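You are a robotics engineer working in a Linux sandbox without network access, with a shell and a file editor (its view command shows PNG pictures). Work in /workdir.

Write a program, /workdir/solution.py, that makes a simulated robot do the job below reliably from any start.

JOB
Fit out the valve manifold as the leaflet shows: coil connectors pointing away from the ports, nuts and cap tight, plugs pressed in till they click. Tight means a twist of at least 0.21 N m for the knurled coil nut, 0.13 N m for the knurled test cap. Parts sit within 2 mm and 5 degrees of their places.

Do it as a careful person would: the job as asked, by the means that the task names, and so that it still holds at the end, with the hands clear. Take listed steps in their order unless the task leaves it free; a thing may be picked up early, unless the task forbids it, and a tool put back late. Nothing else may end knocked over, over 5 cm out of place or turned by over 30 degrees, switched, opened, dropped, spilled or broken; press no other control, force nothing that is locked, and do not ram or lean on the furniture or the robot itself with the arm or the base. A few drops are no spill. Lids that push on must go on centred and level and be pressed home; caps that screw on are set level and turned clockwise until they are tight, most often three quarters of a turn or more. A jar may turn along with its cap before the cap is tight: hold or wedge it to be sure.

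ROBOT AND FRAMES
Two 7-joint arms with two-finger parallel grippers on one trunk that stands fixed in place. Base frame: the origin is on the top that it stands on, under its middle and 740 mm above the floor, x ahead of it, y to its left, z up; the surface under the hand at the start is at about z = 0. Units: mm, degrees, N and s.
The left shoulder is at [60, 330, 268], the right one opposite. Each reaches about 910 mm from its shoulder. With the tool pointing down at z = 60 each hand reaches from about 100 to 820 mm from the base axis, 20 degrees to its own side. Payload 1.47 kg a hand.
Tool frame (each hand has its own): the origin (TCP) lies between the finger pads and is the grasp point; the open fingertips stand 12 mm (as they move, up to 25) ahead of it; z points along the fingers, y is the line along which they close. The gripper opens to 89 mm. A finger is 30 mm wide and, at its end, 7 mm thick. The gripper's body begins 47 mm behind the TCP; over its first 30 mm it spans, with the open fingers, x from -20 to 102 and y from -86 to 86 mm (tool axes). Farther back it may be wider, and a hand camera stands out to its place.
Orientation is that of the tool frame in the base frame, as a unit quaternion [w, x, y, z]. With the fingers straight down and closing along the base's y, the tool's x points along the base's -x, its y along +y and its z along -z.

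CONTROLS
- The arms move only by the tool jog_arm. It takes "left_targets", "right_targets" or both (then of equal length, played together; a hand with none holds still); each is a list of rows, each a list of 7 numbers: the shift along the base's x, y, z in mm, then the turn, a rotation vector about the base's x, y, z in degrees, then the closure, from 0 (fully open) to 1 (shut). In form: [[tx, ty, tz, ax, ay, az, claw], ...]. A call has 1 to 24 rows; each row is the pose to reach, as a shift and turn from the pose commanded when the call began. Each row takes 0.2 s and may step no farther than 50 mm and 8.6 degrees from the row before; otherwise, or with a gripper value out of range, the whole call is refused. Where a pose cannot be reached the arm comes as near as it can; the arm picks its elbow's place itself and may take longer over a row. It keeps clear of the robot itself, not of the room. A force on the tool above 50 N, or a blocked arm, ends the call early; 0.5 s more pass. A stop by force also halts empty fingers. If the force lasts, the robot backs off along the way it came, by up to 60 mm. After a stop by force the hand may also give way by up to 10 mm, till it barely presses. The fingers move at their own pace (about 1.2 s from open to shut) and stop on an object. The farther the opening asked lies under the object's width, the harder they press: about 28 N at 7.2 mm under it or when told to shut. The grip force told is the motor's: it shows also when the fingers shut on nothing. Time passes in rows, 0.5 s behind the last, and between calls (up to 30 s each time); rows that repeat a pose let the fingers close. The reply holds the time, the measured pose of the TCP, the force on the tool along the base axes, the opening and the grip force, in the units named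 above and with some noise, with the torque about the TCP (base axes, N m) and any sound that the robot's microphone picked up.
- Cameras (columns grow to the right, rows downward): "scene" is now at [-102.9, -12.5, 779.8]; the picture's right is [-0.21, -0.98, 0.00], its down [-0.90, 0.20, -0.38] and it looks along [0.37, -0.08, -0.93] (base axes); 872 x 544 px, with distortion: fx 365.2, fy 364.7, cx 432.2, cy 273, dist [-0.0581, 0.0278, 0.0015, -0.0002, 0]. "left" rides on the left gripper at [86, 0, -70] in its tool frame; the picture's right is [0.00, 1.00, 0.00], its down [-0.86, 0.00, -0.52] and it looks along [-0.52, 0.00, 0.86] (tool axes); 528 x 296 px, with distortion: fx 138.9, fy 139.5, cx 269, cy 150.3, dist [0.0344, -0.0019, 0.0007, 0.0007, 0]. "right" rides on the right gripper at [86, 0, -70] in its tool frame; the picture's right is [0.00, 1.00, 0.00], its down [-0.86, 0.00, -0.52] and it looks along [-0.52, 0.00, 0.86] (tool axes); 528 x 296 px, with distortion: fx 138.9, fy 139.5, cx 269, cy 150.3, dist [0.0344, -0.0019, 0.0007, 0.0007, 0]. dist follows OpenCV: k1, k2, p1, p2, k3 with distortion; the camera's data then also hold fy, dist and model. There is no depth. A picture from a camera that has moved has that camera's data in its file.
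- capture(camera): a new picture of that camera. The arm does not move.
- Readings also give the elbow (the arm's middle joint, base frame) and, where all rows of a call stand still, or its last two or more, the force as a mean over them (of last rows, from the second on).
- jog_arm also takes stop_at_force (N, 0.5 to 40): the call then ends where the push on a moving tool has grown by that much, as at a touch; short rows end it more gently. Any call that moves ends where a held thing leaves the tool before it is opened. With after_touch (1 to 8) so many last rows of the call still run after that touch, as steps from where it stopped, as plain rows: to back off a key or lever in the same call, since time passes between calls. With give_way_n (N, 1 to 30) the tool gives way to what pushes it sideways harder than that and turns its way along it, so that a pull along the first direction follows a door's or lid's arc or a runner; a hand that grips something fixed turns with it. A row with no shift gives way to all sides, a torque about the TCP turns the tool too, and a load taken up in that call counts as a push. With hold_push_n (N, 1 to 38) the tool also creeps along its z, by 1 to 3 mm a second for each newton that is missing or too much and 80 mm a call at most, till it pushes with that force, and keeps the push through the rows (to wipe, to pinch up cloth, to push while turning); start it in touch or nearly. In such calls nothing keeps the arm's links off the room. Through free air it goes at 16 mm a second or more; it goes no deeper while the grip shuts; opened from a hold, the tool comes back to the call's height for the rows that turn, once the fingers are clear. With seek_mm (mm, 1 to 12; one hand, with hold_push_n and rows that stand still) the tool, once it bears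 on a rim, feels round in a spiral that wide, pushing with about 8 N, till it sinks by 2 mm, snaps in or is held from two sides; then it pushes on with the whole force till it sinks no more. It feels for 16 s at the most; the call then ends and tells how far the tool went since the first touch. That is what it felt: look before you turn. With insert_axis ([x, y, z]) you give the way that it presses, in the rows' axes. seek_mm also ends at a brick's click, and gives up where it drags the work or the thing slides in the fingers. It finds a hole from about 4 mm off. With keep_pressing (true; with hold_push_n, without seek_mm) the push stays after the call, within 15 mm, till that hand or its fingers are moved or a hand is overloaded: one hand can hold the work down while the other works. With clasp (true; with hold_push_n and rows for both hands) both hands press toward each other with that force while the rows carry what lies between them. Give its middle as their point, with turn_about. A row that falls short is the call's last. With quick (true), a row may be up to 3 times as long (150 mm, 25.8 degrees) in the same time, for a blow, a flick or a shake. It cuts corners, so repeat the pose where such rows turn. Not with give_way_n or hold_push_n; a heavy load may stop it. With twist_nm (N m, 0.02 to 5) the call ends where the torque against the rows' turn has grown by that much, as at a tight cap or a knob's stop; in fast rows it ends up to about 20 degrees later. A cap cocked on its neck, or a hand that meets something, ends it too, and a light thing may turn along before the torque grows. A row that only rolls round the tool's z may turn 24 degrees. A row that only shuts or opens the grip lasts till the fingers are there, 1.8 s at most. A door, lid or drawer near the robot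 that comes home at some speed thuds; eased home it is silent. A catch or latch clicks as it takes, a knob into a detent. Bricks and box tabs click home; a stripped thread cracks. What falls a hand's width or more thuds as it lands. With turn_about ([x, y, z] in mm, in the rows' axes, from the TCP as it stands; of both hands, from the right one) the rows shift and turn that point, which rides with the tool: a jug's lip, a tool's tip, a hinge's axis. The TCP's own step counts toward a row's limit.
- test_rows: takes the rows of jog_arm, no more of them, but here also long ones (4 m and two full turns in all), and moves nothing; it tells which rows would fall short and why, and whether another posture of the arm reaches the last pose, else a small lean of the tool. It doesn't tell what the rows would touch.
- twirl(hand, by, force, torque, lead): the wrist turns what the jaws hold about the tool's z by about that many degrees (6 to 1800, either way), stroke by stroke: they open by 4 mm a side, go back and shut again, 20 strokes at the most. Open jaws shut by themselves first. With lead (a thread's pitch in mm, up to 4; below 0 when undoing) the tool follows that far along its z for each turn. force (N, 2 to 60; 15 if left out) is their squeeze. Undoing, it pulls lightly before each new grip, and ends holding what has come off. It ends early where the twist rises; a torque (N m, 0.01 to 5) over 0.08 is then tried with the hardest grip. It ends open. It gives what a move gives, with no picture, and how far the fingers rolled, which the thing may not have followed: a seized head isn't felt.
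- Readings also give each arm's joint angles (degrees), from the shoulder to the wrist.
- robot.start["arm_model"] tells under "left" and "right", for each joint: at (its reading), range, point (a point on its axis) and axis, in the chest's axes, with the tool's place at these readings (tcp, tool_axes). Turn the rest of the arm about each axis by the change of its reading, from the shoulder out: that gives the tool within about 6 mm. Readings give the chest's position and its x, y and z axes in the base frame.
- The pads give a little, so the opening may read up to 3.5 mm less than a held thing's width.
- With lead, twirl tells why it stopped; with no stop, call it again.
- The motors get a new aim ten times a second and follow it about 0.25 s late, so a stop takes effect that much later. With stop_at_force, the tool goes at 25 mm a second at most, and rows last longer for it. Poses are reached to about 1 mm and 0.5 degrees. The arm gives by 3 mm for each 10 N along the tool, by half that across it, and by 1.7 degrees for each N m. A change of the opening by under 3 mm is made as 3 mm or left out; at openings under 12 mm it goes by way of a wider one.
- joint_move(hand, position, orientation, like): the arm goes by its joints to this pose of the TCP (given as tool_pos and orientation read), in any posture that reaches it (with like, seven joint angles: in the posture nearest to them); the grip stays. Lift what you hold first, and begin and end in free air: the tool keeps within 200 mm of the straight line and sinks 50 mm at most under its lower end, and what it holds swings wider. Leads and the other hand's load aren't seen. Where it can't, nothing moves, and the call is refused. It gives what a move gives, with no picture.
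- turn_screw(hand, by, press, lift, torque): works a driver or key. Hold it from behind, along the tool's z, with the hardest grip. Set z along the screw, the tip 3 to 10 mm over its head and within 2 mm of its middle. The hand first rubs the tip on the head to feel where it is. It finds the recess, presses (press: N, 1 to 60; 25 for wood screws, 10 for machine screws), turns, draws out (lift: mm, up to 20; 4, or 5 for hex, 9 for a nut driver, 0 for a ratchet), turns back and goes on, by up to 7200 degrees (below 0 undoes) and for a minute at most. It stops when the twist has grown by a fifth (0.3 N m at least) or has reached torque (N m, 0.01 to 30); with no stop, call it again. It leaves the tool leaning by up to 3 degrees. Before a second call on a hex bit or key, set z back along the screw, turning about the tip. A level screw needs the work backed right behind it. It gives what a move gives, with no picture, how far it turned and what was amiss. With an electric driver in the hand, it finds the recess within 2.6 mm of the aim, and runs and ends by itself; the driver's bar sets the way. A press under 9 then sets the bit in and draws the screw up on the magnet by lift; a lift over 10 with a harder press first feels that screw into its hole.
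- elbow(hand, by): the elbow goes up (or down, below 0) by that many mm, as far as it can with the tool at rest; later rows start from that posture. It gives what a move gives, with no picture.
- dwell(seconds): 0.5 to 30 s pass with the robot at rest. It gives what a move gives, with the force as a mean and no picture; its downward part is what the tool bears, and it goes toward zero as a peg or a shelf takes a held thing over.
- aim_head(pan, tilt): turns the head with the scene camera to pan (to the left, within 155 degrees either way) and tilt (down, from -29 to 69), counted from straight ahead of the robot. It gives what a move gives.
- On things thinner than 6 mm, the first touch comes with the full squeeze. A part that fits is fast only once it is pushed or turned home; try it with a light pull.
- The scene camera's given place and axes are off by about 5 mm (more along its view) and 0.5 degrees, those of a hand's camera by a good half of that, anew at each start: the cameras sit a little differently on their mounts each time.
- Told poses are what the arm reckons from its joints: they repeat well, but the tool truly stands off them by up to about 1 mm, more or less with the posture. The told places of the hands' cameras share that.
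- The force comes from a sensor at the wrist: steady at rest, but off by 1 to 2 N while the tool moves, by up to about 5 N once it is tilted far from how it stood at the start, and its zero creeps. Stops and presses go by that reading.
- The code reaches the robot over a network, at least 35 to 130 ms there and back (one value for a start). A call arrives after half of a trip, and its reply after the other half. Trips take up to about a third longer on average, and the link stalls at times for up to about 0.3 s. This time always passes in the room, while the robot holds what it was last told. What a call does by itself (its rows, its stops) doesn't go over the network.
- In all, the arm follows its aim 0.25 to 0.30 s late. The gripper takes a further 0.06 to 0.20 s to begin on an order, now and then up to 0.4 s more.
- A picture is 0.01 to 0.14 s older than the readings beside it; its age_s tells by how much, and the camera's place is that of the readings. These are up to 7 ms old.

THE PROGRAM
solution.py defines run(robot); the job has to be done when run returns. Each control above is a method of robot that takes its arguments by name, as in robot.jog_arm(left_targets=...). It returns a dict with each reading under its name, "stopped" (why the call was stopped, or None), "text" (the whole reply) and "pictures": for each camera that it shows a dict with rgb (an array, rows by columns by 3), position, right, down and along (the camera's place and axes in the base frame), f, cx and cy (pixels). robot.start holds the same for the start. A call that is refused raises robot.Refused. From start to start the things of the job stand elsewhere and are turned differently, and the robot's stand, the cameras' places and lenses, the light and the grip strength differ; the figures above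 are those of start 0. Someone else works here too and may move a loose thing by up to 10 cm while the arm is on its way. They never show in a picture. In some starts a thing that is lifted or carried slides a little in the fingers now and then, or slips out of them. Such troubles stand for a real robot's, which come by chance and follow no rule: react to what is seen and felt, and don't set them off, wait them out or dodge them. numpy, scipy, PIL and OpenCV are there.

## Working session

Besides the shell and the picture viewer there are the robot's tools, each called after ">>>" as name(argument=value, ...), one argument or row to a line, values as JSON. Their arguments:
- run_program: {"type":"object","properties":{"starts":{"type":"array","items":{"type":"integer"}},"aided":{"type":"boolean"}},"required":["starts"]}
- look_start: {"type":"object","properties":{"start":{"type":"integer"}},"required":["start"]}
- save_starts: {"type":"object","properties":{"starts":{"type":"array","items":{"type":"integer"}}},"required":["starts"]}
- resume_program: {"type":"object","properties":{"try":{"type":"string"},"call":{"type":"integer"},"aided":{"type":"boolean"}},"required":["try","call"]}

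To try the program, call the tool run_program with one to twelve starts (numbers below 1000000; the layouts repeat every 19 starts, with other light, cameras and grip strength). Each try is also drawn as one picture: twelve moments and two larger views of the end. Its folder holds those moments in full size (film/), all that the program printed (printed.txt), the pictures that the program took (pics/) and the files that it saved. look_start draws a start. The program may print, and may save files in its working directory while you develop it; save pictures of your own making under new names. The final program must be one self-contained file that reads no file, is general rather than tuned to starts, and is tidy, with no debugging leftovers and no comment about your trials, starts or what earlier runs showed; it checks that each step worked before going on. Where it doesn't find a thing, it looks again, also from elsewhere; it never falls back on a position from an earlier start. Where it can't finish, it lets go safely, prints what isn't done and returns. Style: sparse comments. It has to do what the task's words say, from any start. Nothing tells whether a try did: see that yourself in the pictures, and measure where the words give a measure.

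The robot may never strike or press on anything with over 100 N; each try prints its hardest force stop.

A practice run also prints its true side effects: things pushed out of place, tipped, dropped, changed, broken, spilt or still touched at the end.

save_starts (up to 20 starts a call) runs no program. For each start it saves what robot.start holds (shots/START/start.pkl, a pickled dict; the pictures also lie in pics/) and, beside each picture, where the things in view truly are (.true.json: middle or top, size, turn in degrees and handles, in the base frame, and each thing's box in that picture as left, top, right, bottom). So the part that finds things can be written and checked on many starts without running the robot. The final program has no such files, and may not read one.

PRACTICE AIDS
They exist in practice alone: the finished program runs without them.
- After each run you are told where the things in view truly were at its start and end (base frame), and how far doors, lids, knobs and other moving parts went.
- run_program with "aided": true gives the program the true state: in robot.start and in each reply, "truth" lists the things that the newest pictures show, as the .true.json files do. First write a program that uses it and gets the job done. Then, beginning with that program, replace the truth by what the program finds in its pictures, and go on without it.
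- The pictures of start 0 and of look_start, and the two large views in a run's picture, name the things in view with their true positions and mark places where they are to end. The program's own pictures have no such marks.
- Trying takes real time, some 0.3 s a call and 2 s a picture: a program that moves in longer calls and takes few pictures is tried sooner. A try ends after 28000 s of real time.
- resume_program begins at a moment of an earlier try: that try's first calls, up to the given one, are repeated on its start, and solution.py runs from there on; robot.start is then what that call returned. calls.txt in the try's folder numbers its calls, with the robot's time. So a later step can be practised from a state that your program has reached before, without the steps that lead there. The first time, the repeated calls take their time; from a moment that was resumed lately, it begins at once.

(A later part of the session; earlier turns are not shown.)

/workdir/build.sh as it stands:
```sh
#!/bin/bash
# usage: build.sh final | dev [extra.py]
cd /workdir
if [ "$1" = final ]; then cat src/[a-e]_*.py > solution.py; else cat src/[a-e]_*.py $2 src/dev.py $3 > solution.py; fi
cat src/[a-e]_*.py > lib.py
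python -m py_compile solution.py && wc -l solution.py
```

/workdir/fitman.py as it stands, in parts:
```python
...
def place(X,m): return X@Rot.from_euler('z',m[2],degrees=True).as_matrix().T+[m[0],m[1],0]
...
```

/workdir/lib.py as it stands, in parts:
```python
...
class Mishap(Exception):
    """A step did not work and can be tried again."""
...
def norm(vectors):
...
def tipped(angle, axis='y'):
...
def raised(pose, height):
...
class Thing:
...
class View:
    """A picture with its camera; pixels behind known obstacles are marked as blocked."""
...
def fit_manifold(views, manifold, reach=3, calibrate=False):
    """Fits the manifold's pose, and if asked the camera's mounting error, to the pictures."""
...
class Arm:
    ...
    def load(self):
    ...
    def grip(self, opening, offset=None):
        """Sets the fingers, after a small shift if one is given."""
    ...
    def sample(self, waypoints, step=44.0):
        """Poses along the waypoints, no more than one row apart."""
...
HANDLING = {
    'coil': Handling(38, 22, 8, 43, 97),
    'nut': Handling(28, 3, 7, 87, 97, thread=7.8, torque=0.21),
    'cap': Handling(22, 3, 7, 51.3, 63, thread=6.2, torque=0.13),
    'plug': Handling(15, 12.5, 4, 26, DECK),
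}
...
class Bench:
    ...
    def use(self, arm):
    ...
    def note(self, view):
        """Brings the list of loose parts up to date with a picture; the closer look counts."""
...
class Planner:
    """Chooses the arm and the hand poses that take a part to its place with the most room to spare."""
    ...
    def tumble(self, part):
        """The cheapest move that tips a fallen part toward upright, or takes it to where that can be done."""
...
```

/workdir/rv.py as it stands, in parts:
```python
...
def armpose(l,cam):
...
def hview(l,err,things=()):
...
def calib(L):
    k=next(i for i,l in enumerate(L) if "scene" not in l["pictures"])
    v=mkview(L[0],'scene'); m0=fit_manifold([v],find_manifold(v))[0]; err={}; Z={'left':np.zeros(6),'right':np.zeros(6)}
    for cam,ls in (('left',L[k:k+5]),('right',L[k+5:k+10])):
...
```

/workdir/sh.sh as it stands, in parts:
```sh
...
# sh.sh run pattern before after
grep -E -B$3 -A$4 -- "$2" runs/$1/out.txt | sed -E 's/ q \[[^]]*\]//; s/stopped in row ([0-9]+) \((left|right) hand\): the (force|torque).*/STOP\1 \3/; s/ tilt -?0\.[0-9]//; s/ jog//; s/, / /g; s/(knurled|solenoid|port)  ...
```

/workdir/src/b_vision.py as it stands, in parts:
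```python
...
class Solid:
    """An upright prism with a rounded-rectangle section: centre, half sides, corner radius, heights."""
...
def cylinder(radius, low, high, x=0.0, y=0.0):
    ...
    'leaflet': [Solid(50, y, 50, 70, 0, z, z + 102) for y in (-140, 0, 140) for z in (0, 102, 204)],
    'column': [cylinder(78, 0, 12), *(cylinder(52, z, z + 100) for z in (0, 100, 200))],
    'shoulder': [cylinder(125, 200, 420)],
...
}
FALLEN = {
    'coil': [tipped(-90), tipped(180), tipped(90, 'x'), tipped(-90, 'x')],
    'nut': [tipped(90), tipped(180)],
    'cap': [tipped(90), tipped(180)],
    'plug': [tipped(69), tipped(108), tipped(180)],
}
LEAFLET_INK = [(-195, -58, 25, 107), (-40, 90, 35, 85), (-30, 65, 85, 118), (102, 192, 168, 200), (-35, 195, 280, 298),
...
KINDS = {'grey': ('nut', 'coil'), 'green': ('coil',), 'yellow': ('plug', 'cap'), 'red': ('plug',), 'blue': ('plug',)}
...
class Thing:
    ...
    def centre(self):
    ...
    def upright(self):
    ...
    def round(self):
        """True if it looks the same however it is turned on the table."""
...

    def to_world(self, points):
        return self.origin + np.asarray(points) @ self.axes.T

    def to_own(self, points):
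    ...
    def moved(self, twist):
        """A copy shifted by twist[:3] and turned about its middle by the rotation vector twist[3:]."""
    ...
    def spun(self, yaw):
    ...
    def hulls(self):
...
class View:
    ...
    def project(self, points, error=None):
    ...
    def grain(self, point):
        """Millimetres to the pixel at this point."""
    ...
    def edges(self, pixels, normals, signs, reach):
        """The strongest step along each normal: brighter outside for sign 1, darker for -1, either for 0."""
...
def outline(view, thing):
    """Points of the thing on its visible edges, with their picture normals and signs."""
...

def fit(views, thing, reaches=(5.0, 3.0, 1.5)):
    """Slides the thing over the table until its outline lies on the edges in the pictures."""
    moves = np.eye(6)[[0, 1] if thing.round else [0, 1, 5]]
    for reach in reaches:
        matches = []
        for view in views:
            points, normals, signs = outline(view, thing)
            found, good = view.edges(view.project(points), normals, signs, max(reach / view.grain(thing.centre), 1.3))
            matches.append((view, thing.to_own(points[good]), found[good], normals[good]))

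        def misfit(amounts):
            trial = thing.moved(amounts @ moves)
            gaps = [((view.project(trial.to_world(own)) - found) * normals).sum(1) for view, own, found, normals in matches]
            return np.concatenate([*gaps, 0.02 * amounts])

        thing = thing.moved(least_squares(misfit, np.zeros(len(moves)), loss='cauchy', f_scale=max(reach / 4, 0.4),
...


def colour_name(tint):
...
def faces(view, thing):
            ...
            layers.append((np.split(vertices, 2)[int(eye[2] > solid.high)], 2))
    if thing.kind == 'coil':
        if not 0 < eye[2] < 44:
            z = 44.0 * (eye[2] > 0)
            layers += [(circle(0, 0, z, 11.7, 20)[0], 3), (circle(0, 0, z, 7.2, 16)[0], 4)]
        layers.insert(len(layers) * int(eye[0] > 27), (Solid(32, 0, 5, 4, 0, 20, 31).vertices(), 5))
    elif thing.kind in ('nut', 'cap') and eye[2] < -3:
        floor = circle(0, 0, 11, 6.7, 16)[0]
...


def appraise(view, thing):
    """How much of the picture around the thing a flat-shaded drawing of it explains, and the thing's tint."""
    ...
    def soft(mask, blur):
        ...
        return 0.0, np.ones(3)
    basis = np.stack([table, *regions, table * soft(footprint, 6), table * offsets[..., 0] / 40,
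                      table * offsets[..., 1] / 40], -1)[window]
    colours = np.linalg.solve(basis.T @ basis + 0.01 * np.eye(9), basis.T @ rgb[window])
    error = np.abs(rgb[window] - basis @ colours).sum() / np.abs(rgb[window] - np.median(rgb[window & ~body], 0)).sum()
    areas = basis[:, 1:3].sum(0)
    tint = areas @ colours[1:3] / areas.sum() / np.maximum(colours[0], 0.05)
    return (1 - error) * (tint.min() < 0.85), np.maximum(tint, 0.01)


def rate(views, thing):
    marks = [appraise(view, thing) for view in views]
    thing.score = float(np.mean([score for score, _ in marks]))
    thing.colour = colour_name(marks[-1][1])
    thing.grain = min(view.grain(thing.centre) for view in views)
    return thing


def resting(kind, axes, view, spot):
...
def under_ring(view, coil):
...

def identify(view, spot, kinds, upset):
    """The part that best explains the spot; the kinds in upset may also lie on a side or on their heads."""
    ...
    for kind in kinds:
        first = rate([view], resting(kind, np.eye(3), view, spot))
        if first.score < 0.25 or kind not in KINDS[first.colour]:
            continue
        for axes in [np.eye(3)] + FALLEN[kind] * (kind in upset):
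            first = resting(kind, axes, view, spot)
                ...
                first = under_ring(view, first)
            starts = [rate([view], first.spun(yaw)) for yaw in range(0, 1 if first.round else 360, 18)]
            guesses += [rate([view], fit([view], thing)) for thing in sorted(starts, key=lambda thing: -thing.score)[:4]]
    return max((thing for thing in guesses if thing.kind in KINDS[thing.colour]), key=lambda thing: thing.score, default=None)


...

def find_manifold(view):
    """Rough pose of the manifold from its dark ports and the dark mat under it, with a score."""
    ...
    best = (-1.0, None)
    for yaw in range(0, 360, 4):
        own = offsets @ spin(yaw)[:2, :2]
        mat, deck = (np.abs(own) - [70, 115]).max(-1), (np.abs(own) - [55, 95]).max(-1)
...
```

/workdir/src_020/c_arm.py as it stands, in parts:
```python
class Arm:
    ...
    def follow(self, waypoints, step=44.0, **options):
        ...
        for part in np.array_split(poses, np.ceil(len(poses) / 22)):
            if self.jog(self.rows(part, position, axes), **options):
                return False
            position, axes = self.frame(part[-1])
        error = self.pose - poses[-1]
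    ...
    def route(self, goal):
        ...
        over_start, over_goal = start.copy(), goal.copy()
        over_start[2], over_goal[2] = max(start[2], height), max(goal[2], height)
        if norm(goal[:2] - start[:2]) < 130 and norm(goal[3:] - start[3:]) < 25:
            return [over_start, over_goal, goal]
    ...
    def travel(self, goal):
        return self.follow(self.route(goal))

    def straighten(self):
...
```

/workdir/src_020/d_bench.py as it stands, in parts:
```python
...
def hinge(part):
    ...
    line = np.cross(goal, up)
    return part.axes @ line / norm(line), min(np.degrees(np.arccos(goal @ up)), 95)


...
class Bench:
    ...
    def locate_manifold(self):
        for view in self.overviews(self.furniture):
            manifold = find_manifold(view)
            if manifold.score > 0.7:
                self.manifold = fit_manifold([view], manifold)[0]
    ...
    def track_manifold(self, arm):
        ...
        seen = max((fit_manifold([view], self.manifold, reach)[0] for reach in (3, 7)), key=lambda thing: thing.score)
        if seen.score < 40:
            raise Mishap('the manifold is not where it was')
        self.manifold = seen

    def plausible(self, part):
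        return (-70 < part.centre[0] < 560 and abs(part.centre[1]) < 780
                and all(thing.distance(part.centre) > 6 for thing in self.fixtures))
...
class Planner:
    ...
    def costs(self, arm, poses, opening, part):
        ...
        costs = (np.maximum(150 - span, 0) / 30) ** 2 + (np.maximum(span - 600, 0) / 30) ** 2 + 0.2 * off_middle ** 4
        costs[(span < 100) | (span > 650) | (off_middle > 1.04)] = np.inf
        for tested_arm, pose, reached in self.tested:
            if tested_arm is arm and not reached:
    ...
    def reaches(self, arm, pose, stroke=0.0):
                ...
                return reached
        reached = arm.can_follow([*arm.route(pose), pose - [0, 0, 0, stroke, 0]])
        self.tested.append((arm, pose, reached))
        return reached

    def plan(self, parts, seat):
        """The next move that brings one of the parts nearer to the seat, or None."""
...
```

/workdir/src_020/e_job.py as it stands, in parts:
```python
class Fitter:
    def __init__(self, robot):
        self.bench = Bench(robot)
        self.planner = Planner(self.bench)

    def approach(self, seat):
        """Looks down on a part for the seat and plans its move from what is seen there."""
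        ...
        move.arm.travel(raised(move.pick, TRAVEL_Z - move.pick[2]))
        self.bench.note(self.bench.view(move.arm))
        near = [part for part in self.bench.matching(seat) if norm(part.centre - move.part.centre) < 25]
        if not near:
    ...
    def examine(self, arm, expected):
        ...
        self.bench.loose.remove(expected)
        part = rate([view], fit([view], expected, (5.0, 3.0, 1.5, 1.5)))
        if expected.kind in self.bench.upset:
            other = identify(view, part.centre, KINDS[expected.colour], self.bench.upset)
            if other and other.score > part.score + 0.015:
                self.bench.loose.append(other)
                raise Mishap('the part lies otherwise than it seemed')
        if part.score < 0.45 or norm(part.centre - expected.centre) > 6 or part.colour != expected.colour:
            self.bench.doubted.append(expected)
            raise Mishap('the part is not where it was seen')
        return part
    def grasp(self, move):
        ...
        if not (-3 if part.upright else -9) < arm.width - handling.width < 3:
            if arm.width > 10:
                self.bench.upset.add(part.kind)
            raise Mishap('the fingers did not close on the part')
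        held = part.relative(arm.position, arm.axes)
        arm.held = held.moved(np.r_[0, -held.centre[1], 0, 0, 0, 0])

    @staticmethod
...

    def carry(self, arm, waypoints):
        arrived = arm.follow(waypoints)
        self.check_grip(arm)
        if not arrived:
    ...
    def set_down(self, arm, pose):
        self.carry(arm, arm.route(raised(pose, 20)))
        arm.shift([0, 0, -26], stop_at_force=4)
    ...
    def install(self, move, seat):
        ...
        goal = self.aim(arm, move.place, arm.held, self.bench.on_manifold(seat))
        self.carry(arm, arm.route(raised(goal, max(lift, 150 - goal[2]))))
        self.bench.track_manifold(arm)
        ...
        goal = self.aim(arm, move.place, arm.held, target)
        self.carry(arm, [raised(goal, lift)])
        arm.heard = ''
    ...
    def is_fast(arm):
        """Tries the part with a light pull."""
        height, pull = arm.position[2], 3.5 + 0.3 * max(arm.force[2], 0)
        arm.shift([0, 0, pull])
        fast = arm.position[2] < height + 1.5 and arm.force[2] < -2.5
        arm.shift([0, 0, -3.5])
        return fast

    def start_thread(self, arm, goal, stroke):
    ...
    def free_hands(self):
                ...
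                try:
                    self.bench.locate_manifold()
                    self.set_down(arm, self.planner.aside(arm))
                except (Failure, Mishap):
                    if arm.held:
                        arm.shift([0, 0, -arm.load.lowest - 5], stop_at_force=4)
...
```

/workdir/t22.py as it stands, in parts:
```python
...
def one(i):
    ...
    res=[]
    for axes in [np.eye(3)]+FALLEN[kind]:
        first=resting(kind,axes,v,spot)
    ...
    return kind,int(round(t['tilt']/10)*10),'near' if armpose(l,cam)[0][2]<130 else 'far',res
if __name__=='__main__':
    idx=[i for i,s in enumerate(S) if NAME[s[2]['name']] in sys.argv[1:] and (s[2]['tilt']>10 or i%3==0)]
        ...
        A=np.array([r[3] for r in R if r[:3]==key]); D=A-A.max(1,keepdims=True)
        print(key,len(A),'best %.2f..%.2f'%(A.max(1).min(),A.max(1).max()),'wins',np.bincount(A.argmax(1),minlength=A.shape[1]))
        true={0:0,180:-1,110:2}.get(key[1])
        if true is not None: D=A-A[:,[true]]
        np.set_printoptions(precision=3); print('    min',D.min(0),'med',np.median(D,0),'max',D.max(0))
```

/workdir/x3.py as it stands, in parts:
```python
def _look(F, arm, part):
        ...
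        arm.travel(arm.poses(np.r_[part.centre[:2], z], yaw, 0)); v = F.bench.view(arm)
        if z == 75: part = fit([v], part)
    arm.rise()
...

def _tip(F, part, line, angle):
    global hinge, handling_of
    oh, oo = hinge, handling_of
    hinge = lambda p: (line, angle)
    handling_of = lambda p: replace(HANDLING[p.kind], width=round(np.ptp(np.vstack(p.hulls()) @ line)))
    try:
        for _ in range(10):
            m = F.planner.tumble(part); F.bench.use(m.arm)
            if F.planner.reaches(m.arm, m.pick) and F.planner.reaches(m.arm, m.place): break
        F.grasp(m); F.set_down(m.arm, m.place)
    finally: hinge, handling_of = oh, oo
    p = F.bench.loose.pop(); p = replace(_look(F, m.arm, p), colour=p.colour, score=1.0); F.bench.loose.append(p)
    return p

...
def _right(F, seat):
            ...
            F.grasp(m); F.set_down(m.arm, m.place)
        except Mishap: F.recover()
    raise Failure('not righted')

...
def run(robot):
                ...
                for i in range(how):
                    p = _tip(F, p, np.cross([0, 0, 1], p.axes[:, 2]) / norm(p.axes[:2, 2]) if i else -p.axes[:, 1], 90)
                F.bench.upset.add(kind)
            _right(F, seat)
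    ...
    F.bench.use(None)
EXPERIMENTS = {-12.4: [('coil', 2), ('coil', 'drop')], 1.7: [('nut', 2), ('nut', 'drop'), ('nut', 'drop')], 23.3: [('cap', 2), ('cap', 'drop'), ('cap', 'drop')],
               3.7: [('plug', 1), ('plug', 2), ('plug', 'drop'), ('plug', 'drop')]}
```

```bash
cd /workdir; python - <<'E'
def sub(f,*pairs):
    s=open(f).read()
    for a,b in pairs:
        assert s.count(a)==1,(f,a,s.count(a))
        s=s.replace(a,b)
    open(f,'w').write(s)
sub('src/b_vision.py',
("""    'column': [cylinder(78, 0, 12), *(""","""    'column': [cylinder(78, 0, 12), Solid(-70, 0, 22, 25, 0, 0, 70), *("""),
("""FALLEN = {
    'coil': [tipped(-90), tipped(180), tipped(90, 'x'), tipped(-90, 'x')],
    'nut': [tipped(90), tipped(180)],
    'cap': [tipped(90), tipped(180)],
    'plug': [tipped(69), tipped(108), tipped(180)],
}""","""# The ways in which a fallen part can rest, each with the lead in score that it needs over standing upright.
FALLEN = {
    'coil': [(tipped(-90), 0.01), (tipped(90, 'x'), 0.01), (tipped(-90, 'x'), 0.01), (tipped(180), 0.03)],
    'nut': [(tipped(90), 0.0), (tipped(180), 0.02)],
    'cap': [(tipped(90), 0.0), (tipped(180), 0.02)],
    'plug': [(tipped(108), 0.0), (tipped(69), 0.015), (tipped(180), 0.025)],
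}"""),
("""    return (1 - error) * (tint.min() < 0.85), np.maximum(tint, 0.01)
""","""    false_bore = thing.kind != 'coil' and regions[3].sum() > 1 and colours[4].sum() > 0.75 * colours[2].sum()
    return (1 - error - 0.1 * false_bore) * (tint.min() < 0.85), np.maximum(tint, 0.01)
"""),
("""        for axes in [np.eye(3)] + FALLEN[kind] * (kind in upset):""","""        for axes, lead in [(np.eye(3), 0.0)] + FALLEN[kind] * (kind in upset):"""),
("""            guesses += [rate([view], fit([view], thing)) for thing in sorted(starts, key=lambda thing: -thing.score)[:4]]
""","""            for start in sorted(starts, key=lambda thing: -thing.score)[:4]:
                guesses.append(rate([view], fit([view], start)))
                guesses[-1].score -= lead
"""),
("def find_manifold(view):","def find_manifold(view, yaws):"),
("    for yaw in range(0, 360, 4):\n        own","    for yaw in yaws:\n        own"),
)
sub('src/c_arm.py',
("""            if self.jog(self.rows(part, position, axes), **options):
                return False
""","""            if self.jog(self.rows(part, position, axes), **options) or norm(self.position - part[-1, :3]) > 8:
                return False
"""),
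("""        over_start[2], over_goal[2] = max(start[2], height), max(goal[2], height)
""","""        over_start[2], over_goal[2] = start[2] if start[2] > height - 15 else height, max(goal[2], height)
"""),
("""        return self.follow(self.route(goal))
""","""        \"\"\"Goes to the goal, with a second go if the arm falls short on the way.\"\"\"
        return self.follow(self.route(goal)) or (not self.state['stopped'] and self.follow(self.route(goal)))
"""),
)
sub('src/d_bench.py',
("""    return part.axes @ line / norm(line), min(np.degrees(np.arccos(goal @ up)), 95)
""","""    most = 75 if part.kind == 'plug' and part.round else 95
    return part.axes @ line / norm(line), min(np.degrees(np.arccos(goal @ up)), most)
"""),
("""        for view in self.overviews(self.furniture):
            manifold = find_manifold(view)
""","""        yaws = self.manifold.yaw + np.arange(-40, 41, 4) if self.filled else range(0, 360, 4)
        for view in self.overviews(self.furniture):
            manifold = find_manifold(view, yaws)
"""),
("""        if seen.score < 40:
            raise""","""        if seen.score < 40:
            self.locate_manifold()
            raise"""),
("""abs(part.centre[1]) < 780""","""abs(part.centre[1] - self.manifold.origin[1]) < 650"""),
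("""        costs[(span < 100) | (span > 650) | (off_middle > 1.04)] = np.inf
""","""        costs += 4 * off_middle * np.clip((175 - norm(poses[:, :2] - arm.base)) / 80, 0, 1)
        costs += np.clip(-arm.sign * poses[:, 1] / 80, 0, 1) * np.clip((190 - poses[:, 0]) / 60, 0, 1)
        costs[(span < 100) | (span > 650) | (off_middle > 1.04)] = np.inf
"""),
("""        reached = arm.can_follow([*arm.route(pose), pose - [0, 0, 0, stroke, 0]])
""","""        reached = arm.can_follow([*arm.route(pose), pose - [0, 0, 0, stroke, 0]])
        if not reached and not arm.parked:
            arm.park()
            return self.reaches(arm, pose, stroke)
"""),
)
sub('src/e_job.py',
("""            if other and other.score > part.score + 0.015:
                self.bench.loose.append(other)
                raise Mishap('the part lies otherwise than it seemed')
""","""            if other and other.score > part.score + 0.015:
                if other.kind != part.kind or other.axes[2] @ part.axes[2] < 0.98 or not other.round:
                    self.bench.loose.append(other)
                    raise Mishap('the part lies otherwise than it seemed')
                part = other
"""),
("""            if arm.width > 10:
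                self.bench.upset.add(part.kind)
""","""            if arm.width > 10:
                self.bench.upset.add(part.kind)
            if part.kind == 'plug' and part.upright and arm.width > 20:
                # The fingers met the flange, so the plug stands on its head.
                self.bench.loose.append(replace(part.moved(np.r_[0, 0, 0, 0, 180, 0]), score=1.0, grain=0.0))
"""),
("""    def carry(self, arm, waypoints):
        arrived = arm.follow(waypoints)
        self.check_grip(arm)""","""    def check_carry(self, arm, arrived):
        self.check_grip(arm)"""),
("self.carry(arm, arm.route(raised(pose, 20)))","self.check_carry(arm, arm.travel(raised(pose, 20)))"),
("self.carry(arm, arm.route(raised(goal, max(lift, 150 - goal[2]))))","self.check_carry(arm, arm.travel(raised(goal, max(lift, 150 - goal[2]))))"),
("self.carry(arm, [raised(goal, lift)])","self.check_carry(arm, arm.follow([raised(goal, lift)]))"),
("""        height, pull = arm.position[2], 3.5 + 0.3 * max(arm.force[2], 0)
        arm.shift([0, 0, pull])
        fast = arm.position[2] < height + 1.5 and arm.force[2] < -2.5
        arm.shift([0, 0, -3.5])
        return fast
""","""        height = arm.position[2]
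        for _ in range(4):
            arm.shift([0, 0, 2.5 + 0.35 * max(arm.force[2], 0)])
            if arm.position[2] > height + 2 or arm.force[2] < -3:
                break
        fast = arm.position[2] <= height + 2
        arm.shift([0, 0, 0.35 * arm.force[2] if fast else height - arm.position[2]])
        return fast
"""),
("""                    self.bench.locate_manifold()
                    self.set_down""","""                    self.set_down"""),
("except (Failure, Mishap):\n                    if arm.held","except Mishap:\n                    if arm.held"),
)
E
sed -i 's/find_manifold(v)/find_manifold(v,range(0,360,4))/' rv.py tv.py
./build.sh final; grep -h -A4 "hold_push_n\|^>> touch" runs/020_start3/out.txt | grep -A7 'touch \[.* [67]\.' | sed -E 's/ q \[[^]]*\]//; s/stopped in row/STOP/' | cut -c1-130 | head -24; grep -h -B6 '^>> in' runs/020_start9/out.txt runs/020_start17/out.txt | grep -B3 -A3 -E 'F \[[^]]*, -[3-9]\.[0-9]*\]' | sed -E 's/ q \[[^]]*\]//; s/stopped in row/STOP/' | cut -c1-110 | head -30
```

```text
1377 solution.py
>> touch [0.2 0.3 7.9]
#315 jog r t775 [234.0, 124.0, 63.2] yaw -152.7 tilt -0.1 F [-0.71, -1.69, 4.78] Mz -0.03 w 14.7 {'hold_push_n': 9, 'seek_mm': 4, 
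>> in [ 0.3 -0.3  0.2] snap
#316 jog r t776 [234.0, 124.0, 63.1] yaw -152.7 tilt -0.1 F [0.01, 0.31, 0.36] Mz -0.02 w 18.9    
#317 jog r t778 [233.7, 123.7, 175.3] yaw -152.7 tilt -0.1 F [-0.27, 0.09, 0.64] Mz -0.02 w 18.9    
#318 test r every row is in reach
--
>> touch [-0.2 -0.3  7.1]
#331 jog r t806 [232.4, 88.6, 62.7] yaw 177.5 tilt 0.3 F [-2.42, -1.1, 6.69] Mz -0.05 w 14.7 {'hold_push_n': 9, 'seek_mm': 4, 'ins
>> in [-0.7 -0.1 -0.1] snap
#332 jog r t807 [232.4, 88.6, 62.7] yaw 177.5 tilt 0.3 F [-0.2, 0.36, 0.25] Mz -0.02 w 17.6    
#333 jog r t808 [232.1, 88.4, 175.2] yaw 177.5 tilt 0.3 F [-0.2, -0.12, 0.53] Mz -0.03 w 17.6    
#334 test r every row is in reach
--
>> touch [ 0.6 -0.2  7. ]
#347 jog r t838 [233.8, 10.7, 63.6] yaw -173.0 tilt 0.0 F [-0.83, -1.66, 6.62] Mz -0.01 w 14.7 {'hold_push_n': 9, 'seek_mm': 4, 'i
>> in [ 0.4 -0.3  0.2] snap
#348 jog r t840 [233.9, 10.7, 63.5] yaw -173.0 tilt 0.0 F [-0.11, 0.27, 0.14] Mz -0.02 w 17.6    
#349 jog r t841 [233.4, 10.3, 174.6] yaw -173.0 tilt 0.1 F [-0.58, 0.01, 0.52] Mz -0.02 w 17.6    
#350 test r every row is in reach
--
>> touch [ 0.2 -0.3  7.6]
#364 jog r t872 [230.3, -21.5, 65.7] yaw -49.4 tilt -12.2 F [-0.46, -1.68, 6.16] Mz -0.02 w 14.7 {'hold_push_n': 9, 'seek_mm': 4, 
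>> in [-0.1 -1.6 -0.4] snap
>> touch [-0.2 -0.8  7.6]
#95 jog l t185 [290.8, 113.3, 122.5] yaw -82.9 tilt 0.2 F [-2.66, 1.27, 4.56] Mz -0.03 w 27.5    
#96 jog l t190 [291.3, 110.8, 122.0] yaw 107.2 tilt 0.3 F [-0.9, -5.0, 1.1] Mz 0.01 w 27.5    
#97 jog l t192 [291.2, 110.8, 122.1] yaw 107.0 tilt 0.3 F [3.04, -8.72, -8.83] Mz 0.0 w 27.5    
#98 jog l t193 [291.2, 110.7, 122.0] yaw 107.0 tilt 0.3 F [-0.48, -5.25, 0.54] Mz -0.02 w 27.5    
>> in [ 0.3 -3.4  7.1] 
--
--
#143 jog l t325 [290.9, 50.0, 122.1] yaw -90.2 tilt 0.2 F [-0.17, 0.03, 7.17] Mz -0.02 w 27.5 {'hold_push_n': 
#144 jog l t326 [290.9, 50.0, 122.0] yaw -90.2 tilt 0.2 F [-1.74, 1.42, 4.39] Mz -0.01 w 27.5    
#145 jog l t331 [291.2, 49.8, 121.6] yaw 100.0 tilt 0.1 F [-0.3, 0.9, 2.5] Mz 0.02 w 27.5    
#146 jog l t333 [291.2, 49.8, 121.7] yaw 100.0 tilt 0.1 F [3.05, -2.88, -6.86] Mz 0.02 w 27.5    
#147 jog l t334 [291.2, 49.8, 121.6] yaw 100.0 tilt 0.1 F [0.51, -0.14, -0.46] Mz -0.02 w 27.5    
>> in [-0.4 -1.2  6.7] 
--
--
>> touch [ 0.  -0.8  7.7]
#192 jog l t455 [291.2, -11.7, 122.9] yaw -96.2 tilt 0.1 F [-1.19, 1.47, 3.86] Mz 0.0 w 27.5    
#193 jog l t460 [291.1, -12.6, 122.2] yaw 94.1 tilt 0.0 F [-0.6, 0.9, 2.3] Mz 0.01 w 27.5    
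#194 jog l t462 [291.1, -12.6, 122.2] yaw 94.1 tilt 0.0 F [2.38, -3.1, -6.82] Mz 0.0 w 27.5    
#195 jog l t463 [291.1, -12.6, 122.2] yaw 94.2 tilt 0.0 F [0.22, -0.15, -0.6] Mz -0.02 w 27.5    
>> in [-0.1 -1.7  7. ] 
--
--
>> touch [-0.1 -0.8  5.4]
#252 jog l t623 [232.8, 49.6, 85.0] yaw -126.4 tilt -0.3 F [-3.7, -1.44, 1.6] Mz 0.0 w 21.9    
#253 jog l t626 [232.9, 50.4, 84.5] yaw 121.7 tilt -0.1 F [-3.0, 0.1, -0.5] Mz 0.03 w 21.9    
#254 jog l t628 [232.9, 50.4, 84.6] yaw 121.7 tilt -0.1 F [-0.98, -3.28, -8.29] Mz 0.0 w 21.9    
#255 jog l t629 [232.9, 50.4, 84.5] yaw 121.7 tilt -0.1 F [-3.04, 0.14, -0.46] Mz 0.0 w 21.9    
>> in [0.1 0.  4.9] 
```

```bash
cd /workdir; cat > sub.py <<'E'
def sub(f,*pairs):
    s=open(f).read()
    for a,b in pairs:
        assert s.count(a)==1,(f,a,s.count(a))
        s=s.replace(a,b)
    open(f,'w').write(s)
E
python - <<'E'
from sub import sub
sub('src/e_job.py',
("""            if other and other.score > part.score + 0.015:
                if other.kind != part.kind or other.axes[2] @ part.axes[2] < 0.98 or not other.round:
                    self.bench.loose.append(other)
                    raise Mishap('the part lies otherwise than it seemed')
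                part = other
""","""            if other and other.score > part.score + 0.015 and not other.lies_like(part):
                self.bench.loose.append(other)
                raise Mishap('the part lies otherwise than it seemed')
"""))
sub('src/b_vision.py',
("""    def to_world(self, points):""","""    def lies_like(self, other):
        alike = (self.axes * other.axes).sum(0) > 0.97
        return self.kind == other.kind and (alike.all() if self.kind == 'coil' else alike[2])

    def to_world(self, points):"""))
sub('x3.py',
("""    hinge = lambda p: (line, angle)
    handling_of = lambda p: replace(HANDLING[p.kind], width=round(np.ptp(np.vstack(p.hulls()) @ line)))
    try:
        for _ in range(10):
            m = F.planner.tumble(part); F.bench.use(m.arm)
""","""    own = part.axes.T @ line
    hinge = lambda p: (p.axes @ own, angle)
    handling_of = lambda p: replace(HANDLING[p.kind], width=round(np.ptp(np.vstack(p.hulls()) @ (p.axes @ own))))
    try:
        for _ in range(10):
            m = F.planner.tumble(part); F.bench.use(m.arm)
"""),
("""    p = F.bench.loose.pop(); p = replace(_look(F, m.arm, p), colour=p.colour, score=1.0); F.bench.loose.append(p)
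    return p""","""    p = F.bench.loose.pop(); p = replace(_look(F, m.arm, p), colour=p.colour, score=1.0); F.bench.loose.append(p)
    return p if m.pick[4] != m.place[4] else _tip(F, p, p.axes @ own, angle)"""),
("""                    p = _tip(F, p, np.cross([0, 0, 1], p.axes[:, 2]) / norm(p.axes[:2, 2]) if i else -p.axes[:, 1], 90)""",
"""                    p = _tip(F, p, np.cross([0, 0, 1], p.axes[:, 2]) / norm(p.axes[:2, 2]) if i else -p.axes[:, 1], 90)
                    if kind == 'plug' and i == 0: p = replace(p.moved(np.r_[0, 0, 0, 18 * np.cross([0, 0, 1], p.axes[:, 2])]), score=1.0); p = p.moved(np.r_[0, 0, -p.lowest, 0, 0, 0]); F.bench.loose[-1] = p"""),
("""EXPERIMENTS = {-12.4: [('coil', 2), ('coil', 'drop')], 1.7: [('nut', 2), ('nut', 'drop'), ('nut', 'drop')], 23.3: [('cap', 2), ('cap', 'drop'), ('cap', 'drop')],
               3.7: [('plug', 1), ('plug', 2), ('plug', 'drop'), ('plug', 'drop')]}""",
"""EXPERIMENTS = {-12.4: [('coil', 2), ('coil', 1)], 3.7: [('plug', 2), ('plug', 2), ('plug', 1)]}"""))
sub('x3.py',("line, angle)\n    handling","line, angle)\n    handling")) if 0 else None
s=open('x3.py').read().replace("else -p.axes[:, 1], 90)","else -p.axes[:, 1], 72 if i and kind == 'plug' else 90)")
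open('x3.py','w').write(s)
E
cat > x5.py <<'E'

_grasp, _chaos = Fitter.grasp, {}
def _slipping(self, move):
    _grasp(self, move)
    start = self.bench.robot.start; pan = start['head pan, tilt'][0]
    rng = _chaos.setdefault('rng', np.random.default_rng(int(abs(pan) * 10) + SEED))
    if pan in CALM or rng.random() > CHANCE or _chaos.get('n', 0) >= MOST: return
    _chaos['n'] = _chaos.get('n', 0) + 1
    arm = move.arm; poses = arm.sample(arm.route(raised(move.place, 150 - move.place[2])))
    k = min(int(rng.choice([2, 2, 3, 4, 5, 7, 9, 11])), len(poses) - 3)
    rows = arm.rows(poses[:k + 3], arm.position, arm.axes); rows[k:, 6] = 1 - (arm.width + 8) / 87.8
    print('EXP slip row', k); arm.jog(rows); arm.opening = 5; arm.grip(0); self.check_grip(arm)
Fitter.grasp = _slipping
SEED, CHANCE, MOST, CALM = 0, 0.25, 4, (-12.4, 3.7, -5.8, 2.5, 7.6)
E
cat x3.py x5.py > v/x.py; ./build.sh dev v/x.py; time python t22.py nut cap; time python t9.py 4 14 6 11 | cut -c1-300
```

```text
1529 solution.py
4 *coL-12/195>-12/140:1.7 *coL-30/109>-30/141:2.5 *plR-30/69>-30/125:2.4 37s
14 *coR0/92>0/241:2.6 *nuR-25/180>-25/180:3.0 *nuR-12/166>-12/166:1.4 43s
6 *coL-30/265>-30/225:1.9 *nuL-25/180>-25/180:2.3 caL-12/221>-12/207~54:3.6 plL-12/180>-12/180:2.7 plL-12/193>-12/180:5.4 plL-12/152>-12/152:3.4 plL-20/111>-20/125:1.9 28s
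11 *nuR-25/180>-25/180:2.6 33smultiprocessing.pool.RemoteTraceback: 
"""
Traceback (most recent call last):
  File "/workdir/t22.py", line 8, in one
    first=resting(kind,axes,v,spot)
  File "/workdir/lib.py", line 393, in resting
    lift = thing.centre[2] - thing.lowest
           ^^^^^^^^^^^^
  File "/workdir/lib.py", line 140, in centre
    return self.to_world([0, 0, self.height / 2])
           ~~~~~~~~~~~~~^^^^^^^^^^^^^^^^^^^^^^^^^
  File "/workdir/lib.py", line 164, in to_world
    return self.origin + np.asarray(points) @ self.axes.T
                                              ^^^^^^^^^^^
AttributeError: 'tuple' object has no attribute 'T'
"""

The above exception was the direct cause of the following exception:

Traceback (most recent call last):
  File "/workdir/t22.py", line 20, in <module>
    R=mp.Pool(2).map(one,idx)
AttributeError: 'tuple' object has no attribute 'T'

real	0m0.943s
user	0m0.890s
sys	0m0.312s

real	2m20.728s
user	2m15.289s
sys	0m5.623s
```

```bash
cd /workdir; sed -i 's/for axes in \[np.eye(3)\]+FALLEN\[kind\]:/for axes in [np.eye(3)]+[a for a,_ in FALLEN[kind]]:/' t22.py; python t22.py nut cap coil; cat > t24.py <<'E'
from rv import *
for r in ('020_start4','020_start14','020_start15','020_start10'):
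    L=load('runs/'+r); man,err=calib(L); ls=[l for l in L if 'scene' in l['pictures']]
    for l in ls[-2:]:
        fx=[Thing('mast',np.zeros(3)),Thing('column',np.array([60,330,0.])),Thing('column',np.array([60,-330,0.]))]
        v=View(l['pictures']['scene'],screens=[h for t in fx for h in t.hulls()])
        m=find_manifold(v,man.yaw+np.arange(-40,41,4)); m2=fit_manifold([v],m)[0]
        print(r,'%.2f'%m.score,m.origin-man.origin,'%.0f'%m.yaw,m2.origin-man.origin,'%.1f'%m2.yaw,m2.score)
E
python t24.py
```

```text
('cap', 0, 'far') 4 best 0.71..0.78 wins [4 0 0 0]
    min [ 0.    -0.092 -0.086 -0.078] med [ 0.    -0.066 -0.046 -0.07 ] max [ 0.    -0.06  -0.028 -0.041]
('cap', 0, 'near') 3 best 0.74..0.78 wins [3 0 0 0]
    min [ 0.    -0.06  -0.157 -0.087] med [ 0.    -0.036 -0.153 -0.083] max [ 0.    -0.023 -0.136 -0.04 ]
('cap', 90, 'far') 8 best 0.60..0.79 wins [5 3 0 0]
    min [-0.037 -0.054 -0.123 -0.115] med [ 0.    -0.013 -0.096 -0.06 ] max [ 0.     0.    -0.005 -0.032]
('cap', 90, 'near') 7 best 0.63..0.83 wins [3 3 1 0]
    min [-0.098 -0.087 -0.142 -0.188] med [-0.022 -0.009 -0.097 -0.086] max [ 0.     0.     0.    -0.041]
('cap', 180, 'far') 13 best 0.57..0.78 wins [ 0  0  1 12]
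    min [-0.239 -0.306 -0.258  0.   ] med [-0.168 -0.217 -0.21   0.   ] max [0.054 0.052 0.087 0.   ]
('cap', 180, 'near') 3 best 0.70..0.82 wins [0 0 0 3]
    min [-0.196 -0.228 -0.208  0.   ] med [-0.165 -0.198 -0.195  0.   ] max [-0.092 -0.112 -0.173  0.   ]
('coil', 0, 'far') 16 best 0.66..0.80 wins [16  0  0  0  0]
    min [ 0.    -0.427 -0.402 -0.442 -0.324] med [ 0.    -0.312 -0.312 -0.324 -0.202] max [ 0.    -0.199 -0.177 -0.174 -0.011]
('coil', 0, 'near') 13 best 0.46..0.83 wins [13  0  0  0  0]
    min [ 0.    -0.463 -0.466 -0.472 -0.25 ] med [ 0.    -0.25  -0.221 -0.24  -0.085] max [ 0.    -0.088 -0.1   -0.111 -0.006]
('coil', 90, 'far') 13 best 0.74..0.84 wins [8 0 0 3 2]
    min [-0.022 -0.193 -0.13  -0.124 -0.094] med [ 0.    -0.071 -0.043 -0.014 -0.027] max [ 0.    -0.011 -0.008  0.     0.   ]
('coil', 90, 'near') 6 best 0.77..0.84 wins [1 0 0 4 1]
    min [-0.032 -0.117 -0.082 -0.081 -0.178] med [-0.019 -0.103 -0.019  0.    -0.011] max [ 0.    -0.037 -0.015  0.     0.   ]
('nut', 0, 'far') 12 best 0.81..0.88 wins [12  0  0  0]
    min [ 0.    -0.239 -0.337 -0.1  ] med [ 0.    -0.114 -0.21  -0.099] max [ 0.    -0.074 -0.168 -0.095]
('nut', 0, 'near') 16 best 0.67..0.86 wins [16  0  0  0]
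    min [ 0.    -0.181 -0.278 -0.1  ] med [ 0.    -0.063 -0.167 -0.099] max [ 0.    -0.028 -0.127 -0.094]
('nut', 90, 'far') 13 best 0.75..0.83 wins [0 9 4 0]
    min [-0.138 -0.036 -0.1   -0.229] med [-0.086  0.    -0.097 -0.18 ] max [-0.029  0.     0.    -0.122]
('nut', 90, 'near') 15 best 0.73..0.90 wins [ 1 11  3  0]
    min [-0.148 -0.053 -0.124 -0.246] med [-0.055  0.    -0.099 -0.151] max [ 0.     0.     0.    -0.096]
('nut', 180, 'far') 14 best 0.69..0.88 wins [ 0  0  0 14]
    min [-0.239 -0.354 -0.418  0.   ] med [-0.202 -0.277 -0.349  0.   ] max [-0.17  -0.195 -0.181  0.   ]
('nut', 180, 'near') 6 best 0.81..0.85 wins [0 0 0 6]
    min [-0.188 -0.404 -0.396  0.   ] med [-0.155 -0.193 -0.283  0.   ] max [-0.14  -0.148 -0.247  0.   ]
020_start4 0.96 [-28.91   4.58   0.  ] 0 [-28.99   4.54   0.  ] -0.6 80.0
020_start4 0.96 [-28.91   4.58   0.  ] 0 [-29.22   4.43   0.  ] -0.5 71.0
020_start14 1.32 [ 2.66 -8.74  0.  ] -0 [ 1.15 -9.63  0.  ] -0.2 146.0
020_start14 1.26 [-4.84 -6.24  0.  ] -0 [-6.16 -5.39  0.  ] -0.2 162.0
020_start15 1.33 [3.45 2.45 0.  ] 0 [3.91 3.17 0.  ] -0.2 141.0
020_start15 1.33 [3.45 2.45 0.  ] 0 [3.92 3.14 0.  ] -0.3 148.0
020_start10 1.31 [11.32  2.72  0.  ] -0 [11.61  2.28  0.  ] 0.8 114.0
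020_start10 1.24 [3.82 0.22 0.  ] -0 [4.49 0.88 0.  ] 1.1 127.0
```

```bash
cd /workdir; python - <<'E'
from sub import sub
sub('src/b_vision.py',
("""    basis = np.stack([table, *regions, table * soft(footprint, 6), table * offsets[..., 0] / 40,
                      table * offsets[..., 1] / 40], -1)[window]
    colours = np.linalg.solve(basis.T @ basis + 0.01 * np.eye(9), basis.T @ rgb[window])
""","""    sideways = frame @ np.cross(thing.axes[:, 2], ray)
    streaks = [regions[0] * wave(rate * offsets @ sideways / (norm(sideways) + 1e-6))
               for wave in (np.sin, np.cos) for rate in STREAKS * (thing.kind != 'coil')]
    basis = np.stack([table, *regions, table * soft(footprint, 6), table * offsets[..., 0] / 40,
                      table * offsets[..., 1] / 40, *streaks], -1)[window]
    stiffness = np.diag([0.01] * 9 + [STIFF] * len(streaks))
    colours = np.linalg.solve(basis.T @ basis + stiffness, basis.T @ rgb[window])
"""),
("""    false_bore = thing.kind != 'coil' and regions[3].sum() > 1 and colours[4].sum() > 0.75 * colours[2].sum()
    return (1 - error - 0.1 * false_bore) * (tint.min() < 0.85), np.maximum(tint, 0.01)
""","""    end, ring, bore = colours[2:5].sum(1)
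    belied = regions[3].sum() > 1 and (ring < 1.3 * end if thing.kind == 'coil' else bore > 0.8 * end)
    return (1 - error - 0.1 * belied) * (tint.min() < 0.85), np.maximum(tint, 0.01)
"""),
("PINS = ","STREAKS, STIFF = (0.15, 0.3), 5\nPINS = "))
sub('t22.py',("if __name__=='__main__':","import os\nif 'ST' in os.environ: lib.STREAKS,lib.STIFF=eval(os.environ['ST'])\nif __name__=='__main__':"),
("""        np.set_printoptions(precision=3); print('    min',D.min(0),'med',np.median(D,0),'max',D.max(0))""",
"""        if key[1]==90: T=A[:,1:-1].max(1) if key[0]!='coil' else A[:,2:4].max(1); O=A[:,[0,-1] if key[0]!='coil' else [0,1,4]].max(1)
        elif key[1]==110: T=A[:,1]; O=np.delete(A,1,1).max(1)
        else: T=A[:,true]; O=np.delete(A,true,1).max(1)
        print(*key,'best %.2f..%.2f'%(T.min(),T.max()),'margins',*np.sort(np.round(100*(T-O)).astype(int))[:9])"""),
("""        print(key,len(A),'best %.2f..%.2f'%(A.max(1).min(),A.max(1).max()),'wins',np.bincount(A.argmax(1),minlength=A.shape[1]))\n""",""))
E
./build.sh final; ST='(),5' python t22.py nut cap plug coil; echo; python t22.py nut cap plug
```

```text
1385 solution.py
cap 0 far best 0.71..0.78 margins 3 4 4 5
cap 0 near best 0.74..0.78 margins 2 4 4
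cap 90 far best 0.53..0.77 margins -9 -5 -3 -2 0 1 1 4
cap 90 near best 0.62..0.83 margins -4 -1 -1 1 2 5 10
cap 180 far best 0.48..0.78 margins -9 4 5 11 12 14 17 18 18
cap 180 near best 0.70..0.82 margins 9 16 20
coil 0 far best 0.66..0.80 margins 1 3 16 16 17 18 19 19 20
coil 0 near best 0.46..0.83 margins 1 1 5 5 8 9 10 10 18
coil 90 far best 0.65..0.79 margins -6 -6 -2 1 2 2 2 3 4
coil 90 near best 0.69..0.73 margins -7 -6 -5 -4 -4 -1
nut 0 far best 0.81..0.88 margins 7 9 9 9 9 10 10 10 10
nut 0 near best 0.67..0.86 margins 3 4 5 5 5 6 6 6 7
nut 90 far best 0.75..0.83 margins 3 5 7 8 8 8 9 9 10
nut 90 near best 0.71..0.90 margins -2 0 1 2 2 3 5 6 6
nut 180 far best 0.69..0.88 margins 17 18 18 18 19 20 20 20 21
nut 180 near best 0.81..0.85 margins 14 14 15 16 18 19
plug 0 far best 0.62..0.80 margins -3 -2 -1 -1 -1 0 0 0 0
plug 0 near best 0.71..0.80 margins -1 0 0 1 1 1 1 1 1
plug 110 far best 0.59..0.82 margins -3 -3 -2 -2 -1 -1 0 1 2
plug 110 near best 0.63..0.86 margins -3 0 0 0 0 1 1 1 1

cap 0 far best 0.71..0.78 margins 0 0 1 1
cap 0 near best 0.74..0.80 margins -2 1 3
cap 90 far best 0.78..0.81 margins -1 1 11 12 13 18 19 19
cap 90 near best 0.76..0.83 margins 1 3 7 7 11 13 16
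cap 180 far best 0.49..0.80 margins -17 -4 -4 5 8 13 14 15 15
cap 180 near best 0.71..0.83 margins 8 14 16
nut 0 far best 0.81..0.88 margins 8 9 9 9 10 10 10 10 10
nut 0 near best 0.67..0.86 margins 3 4 5 6 6 6 6 7 7
nut 90 far best 0.79..0.83 margins 3 6 7 9 9 10 11 11 12
nut 90 near best 0.77..0.90 margins 1 2 3 3 3 3 6 6 6
nut 180 far best 0.70..0.88 margins 9 12 13 14 14 15 15 16 17
nut 180 near best 0.81..0.85 margins 8 11 12 13 18 19
plug 0 far best 0.63..0.80 margins -2 -2 -2 -2 -1 -1 -1 0 0
plug 0 near best 0.71..0.81 margins -2 0 1 1 1 1 1 1 1
plug 110 far best 0.63..0.83 margins -4 -3 -3 -1 0 0 1 1 2
plug 110 near best 0.65..0.86 margins -3 -1 0 0 1 1 1 1 2
```

```bash
cd /workdir; python - <<'E'
from sub import sub
sub('src/b_vision.py',
("STREAKS, STIFF = (0.15, 0.3), 5\n",""),
("""    streaks = [regions[0] * wave(rate * offsets @ sideways / (norm(sideways) + 1e-6))
               for wave in (np.sin, np.cos) for rate in STREAKS * (thing.kind != 'coil')]
""","""    streaks = [regions[0] * wave(pitch * offsets @ sideways / (norm(sideways) + 1e-6))
               for wave in (np.sin, np.cos) for pitch in (0.15, 0.3) if thing.kind != 'coil']
"""),
("[STIFF]","[5]"),
("""    if thing.kind == 'coil':
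        if not 0 < eye[2] < 44:
""","""    if thing.kind == 'coil':
        if max(-eye[2], eye[2] - 44) > 0.2 * norm(eye):
"""),
("and eye[2] < -3:","and -eye[2] > 0.15 * norm(eye):"),
("""def fit(views, thing, reaches=(5.0, 3.0, 1.5)):
    \"\"\"Slides the thing over the table until its outline lies on the edges in the pictures.\"\"\"
    moves = np.eye(6)[[0, 1] if thing.round else [0, 1, 5]]
    for reach in reaches:
        matches = []
        for view in views:
            points, normals, signs = outline(view, thing)
            found, good = view.edges(view.project(points), normals, signs, max(reach / view.grain(thing.centre), 1.3))
            matches.append((view, thing.to_own(points[good]), found[good], normals[good]))

        def misfit(amounts):
            trial = thing.moved(amounts @ moves)
            gaps = [((view.project(trial.to_world(own)) - found) * normals).sum(1) for view, own, found, normals in matches]
            return np.concatenate([*gaps, 0.02 * amounts])
""","""def fit(view, thing, reaches=(5.0, 3.0, 1.5)):
    \"\"\"Slides the thing over the table until its outline lies on the edges in the picture.\"\"\"
    moves = np.eye(6)[[0, 1] if thing.round else [0, 1, 5]]
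    for reach in reaches:
        points, normals, signs = outline(view, thing)
        found, good = view.edges(view.project(points), normals, signs, max(reach / view.grain(thing.centre), 1.3))
        own = thing.to_own(points)

        def misfit(amounts):
            gaps = ((view.project(thing.moved(amounts @ moves).to_world(own)) - found) * normals).sum(1)
            return np.r_[gaps[good], 0.02 * amounts]
"""),
("""def rate(views, thing):
    marks = [appraise(view, thing) for view in views]
    thing.score = float(np.mean([score for score, _ in marks]))
    thing.colour = colour_name(marks[-1][1])
    thing.grain = min(view.grain(thing.centre) for view in views)
    return thing
""","""def rate(view, thing, earlier=None):
    \"\"\"The thing with its colour and its score in this picture, and in an earlier one if that is given.\"\"\"
    score, tint = appraise(view, thing)
    if earlier:
        score = (score + appraise(earlier, fit(earlier, thing, (2.5, 1.5)))[0]) / 2
    return replace(thing, colour=colour_name(tint), score=float(score), grain=view.grain(thing.centre))
"""),
("def identify(view, spot, kinds, upset):","def identify(view, spot, kinds, upset, earlier=None):"),
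("first = rate([view], resting","first = rate(view, resting"),
("starts = [rate([view], first.spun","starts = [rate(view, first.spun"),
("guesses.append(rate([view], fit([view], start)))","guesses.append(rate(view, fit(view, start), earlier))"),
("'cap': [(tipped(90), 0.0)","'cap': [(tipped(90), 0.025)"),
("'plug': [(tipped(108), 0.0), (tipped(69), 0.015)","'plug': [(tipped(108), 0.005), (tipped(69), 0.02)"),
)
sub('src/e_job.py',
("""        self.bench.note(self.bench.view(move.arm))
        near""","""        self.glance = self.bench.view(move.arm)
        self.bench.note(self.glance)
        near"""),
("""        self.planner = Planner(self.bench)
""","""        self.planner = Planner(self.bench)
        self.glance = None
"""),
("""        part = rate([view], fit([view], expected, (5.0, 3.0, 1.5, 1.5)))
        if expected.kind in self.bench.upset:
            other = identify(view, part.centre, KINDS[expected.colour], self.bench.upset)
            if other and other.score > part.score + 0.015 and not other.lies_like(part):
""","""        part = rate(view, fit(view, expected, (5.0, 3.0, 1.5, 1.5)))
        if expected.kind in self.bench.upset:
            other = identify(view, part.centre, KINDS[expected.colour], self.bench.upset, self.glance)
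            if other and other.score > rate(view, part, self.glance).score + 0.01 and not other.lies_like(part):
"""))
sub('x3.py',("fit([v], part)","fit(v, part)"))
E
cat > t22.py <<'E'
from fall import *
import multiprocessing as mp
S=pickle.load(open('v/samples.pkl','rb'))
def z(s): return armpose(s[3],list(s[3]['pictures'])[0])[0][2]
def one(i):
    run,k,t,l,err=S[i]; v=hview(l,err); kind=NAME[t['name']]; spot=np.array(t['centre'],float)+[1,-1,0]
    e=None
    if z(S[i])<130:
        p=[s for s in S if s[0]==run and s[1]==k-1 and s[2]['centre']==t['centre'] and z(s)>130]
        if not p: return None
        e=hview(p[0][3],p[0][4])
    res=[]
    for axes,lead in [(np.eye(3),0)]+FALLEN[kind]:
        first=resting(kind,axes,v,spot)
        if kind=='coil' and first.upright: first=under_ring(v,first)
        st=[rate(v,first.spun(y)) for y in range(0,1 if first.round else 360,18)]
        res.append(max(rate(v,fit(v,t),e).score for t in sorted(st,key=lambda t:-t.score)[:4])-lead)
    return kind,int(round(t['tilt']/10)*10),'near' if e else 'far',res
if __name__=='__main__':
    idx=[i for i,s in enumerate(S) if NAME[s[2]['name']] in sys.argv[1:] and (s[2]['tilt']>10 or s[2]['name'][-3:]=='cap' or i%3==0)]
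    R=[r for r in mp.Pool(2).map(one,idx) if r]
    for key in sorted({r[:3] for r in R}):
        A=np.array([r[3] for r in R if r[:3]==key]); n=A.shape[1]
        true=[0] if key[1]==0 else [n-1] if key[1]==180 else [2] if key==('plug',70,key[2]) else [2,3] if key[0]=='coil' else [1]
        T=A[:,true].max(1); O=np.delete(A,true,1).max(1)
        print(*key,len(A),'best %.2f..%.2f'%(T.min(),T.max()),'wins',np.bincount(A.argmax(1),minlength=n),'margins',*np.sort(np.round(100*(T-O)).astype(int))[:9])
E
./build.sh final; python t22.py nut cap plug coil
```

```text
1383 solution.py
cap 0 far 10 best 0.71..0.78 wins [10  0  0] margins 3 3 3 3 3 3 4 4 5
cap 0 near 10 best 0.72..0.79 wins [10  0  0] margins 2 3 4 4 5 5 5 5 5
cap 90 far 8 best 0.75..0.79 wins [2 6 0] margins -4 -1 8 10 10 15 16 16
cap 90 near 5 best 0.75..0.78 wins [0 5 0] margins 0 4 5 6 13
cap 180 far 13 best 0.47..0.78 wins [ 0  3 10] margins -16 -4 -3 9 10 12 15 15 15
cap 180 near 2 best 0.69..0.78 wins [0 0 2] margins 9 18
coil 0 far 16 best 0.66..0.80 wins [16  0  0  0  0] margins 4 6 19 19 20 21 21 22 22
coil 0 near 12 best 0.59..0.82 wins [12  0  0  0  0] margins 4 4 6 8 16 16 18 19 22
coil 90 far 13 best 0.69..0.74 wins [5 0 4 4 0] margins -4 -4 -3 -2 -2 1 1 2 3
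coil 90 near 6 best 0.65..0.73 wins [1 0 5 0 0] margins -6 1 2 3 5 7
nut 0 far 12 best 0.81..0.88 wins [12  0  0] margins 8 9 9 9 10 12 12 12 12
nut 0 near 16 best 0.68..0.87 wins [16  0  0] margins 6 7 9 10 10 11 11 12 12
nut 90 far 13 best 0.79..0.83 wins [ 0 13  0] margins 3 6 7 9 9 10 11 11 12
nut 90 near 12 best 0.81..0.86 wins [ 0 12  0] margins 3 4 5 5 6 8 8 11 12
nut 180 far 14 best 0.68..0.86 wins [ 0  0 14] margins 9 11 12 12 14 15 15 15 15
nut 180 near 6 best 0.82..0.85 wins [0 0 6] margins 12 13 14 14 16 19
plug 0 far 15 best 0.63..0.80 wins [14  1  0  0] margins -2 0 1 1 1 2 2 2 2
plug 0 near 26 best 0.71..0.80 wins [26  0  0  0] margins 3 3 3 3 3 3 3 3 3
plug 110 far 18 best 0.63..0.83 wins [ 2 15  1  0] margins -4 -3 -1 0 1 2 2 3 4
plug 110 near 14 best 0.65..0.82 wins [ 0 14  0  0] margins 0 0 1 2 4 4 4 4 4
```

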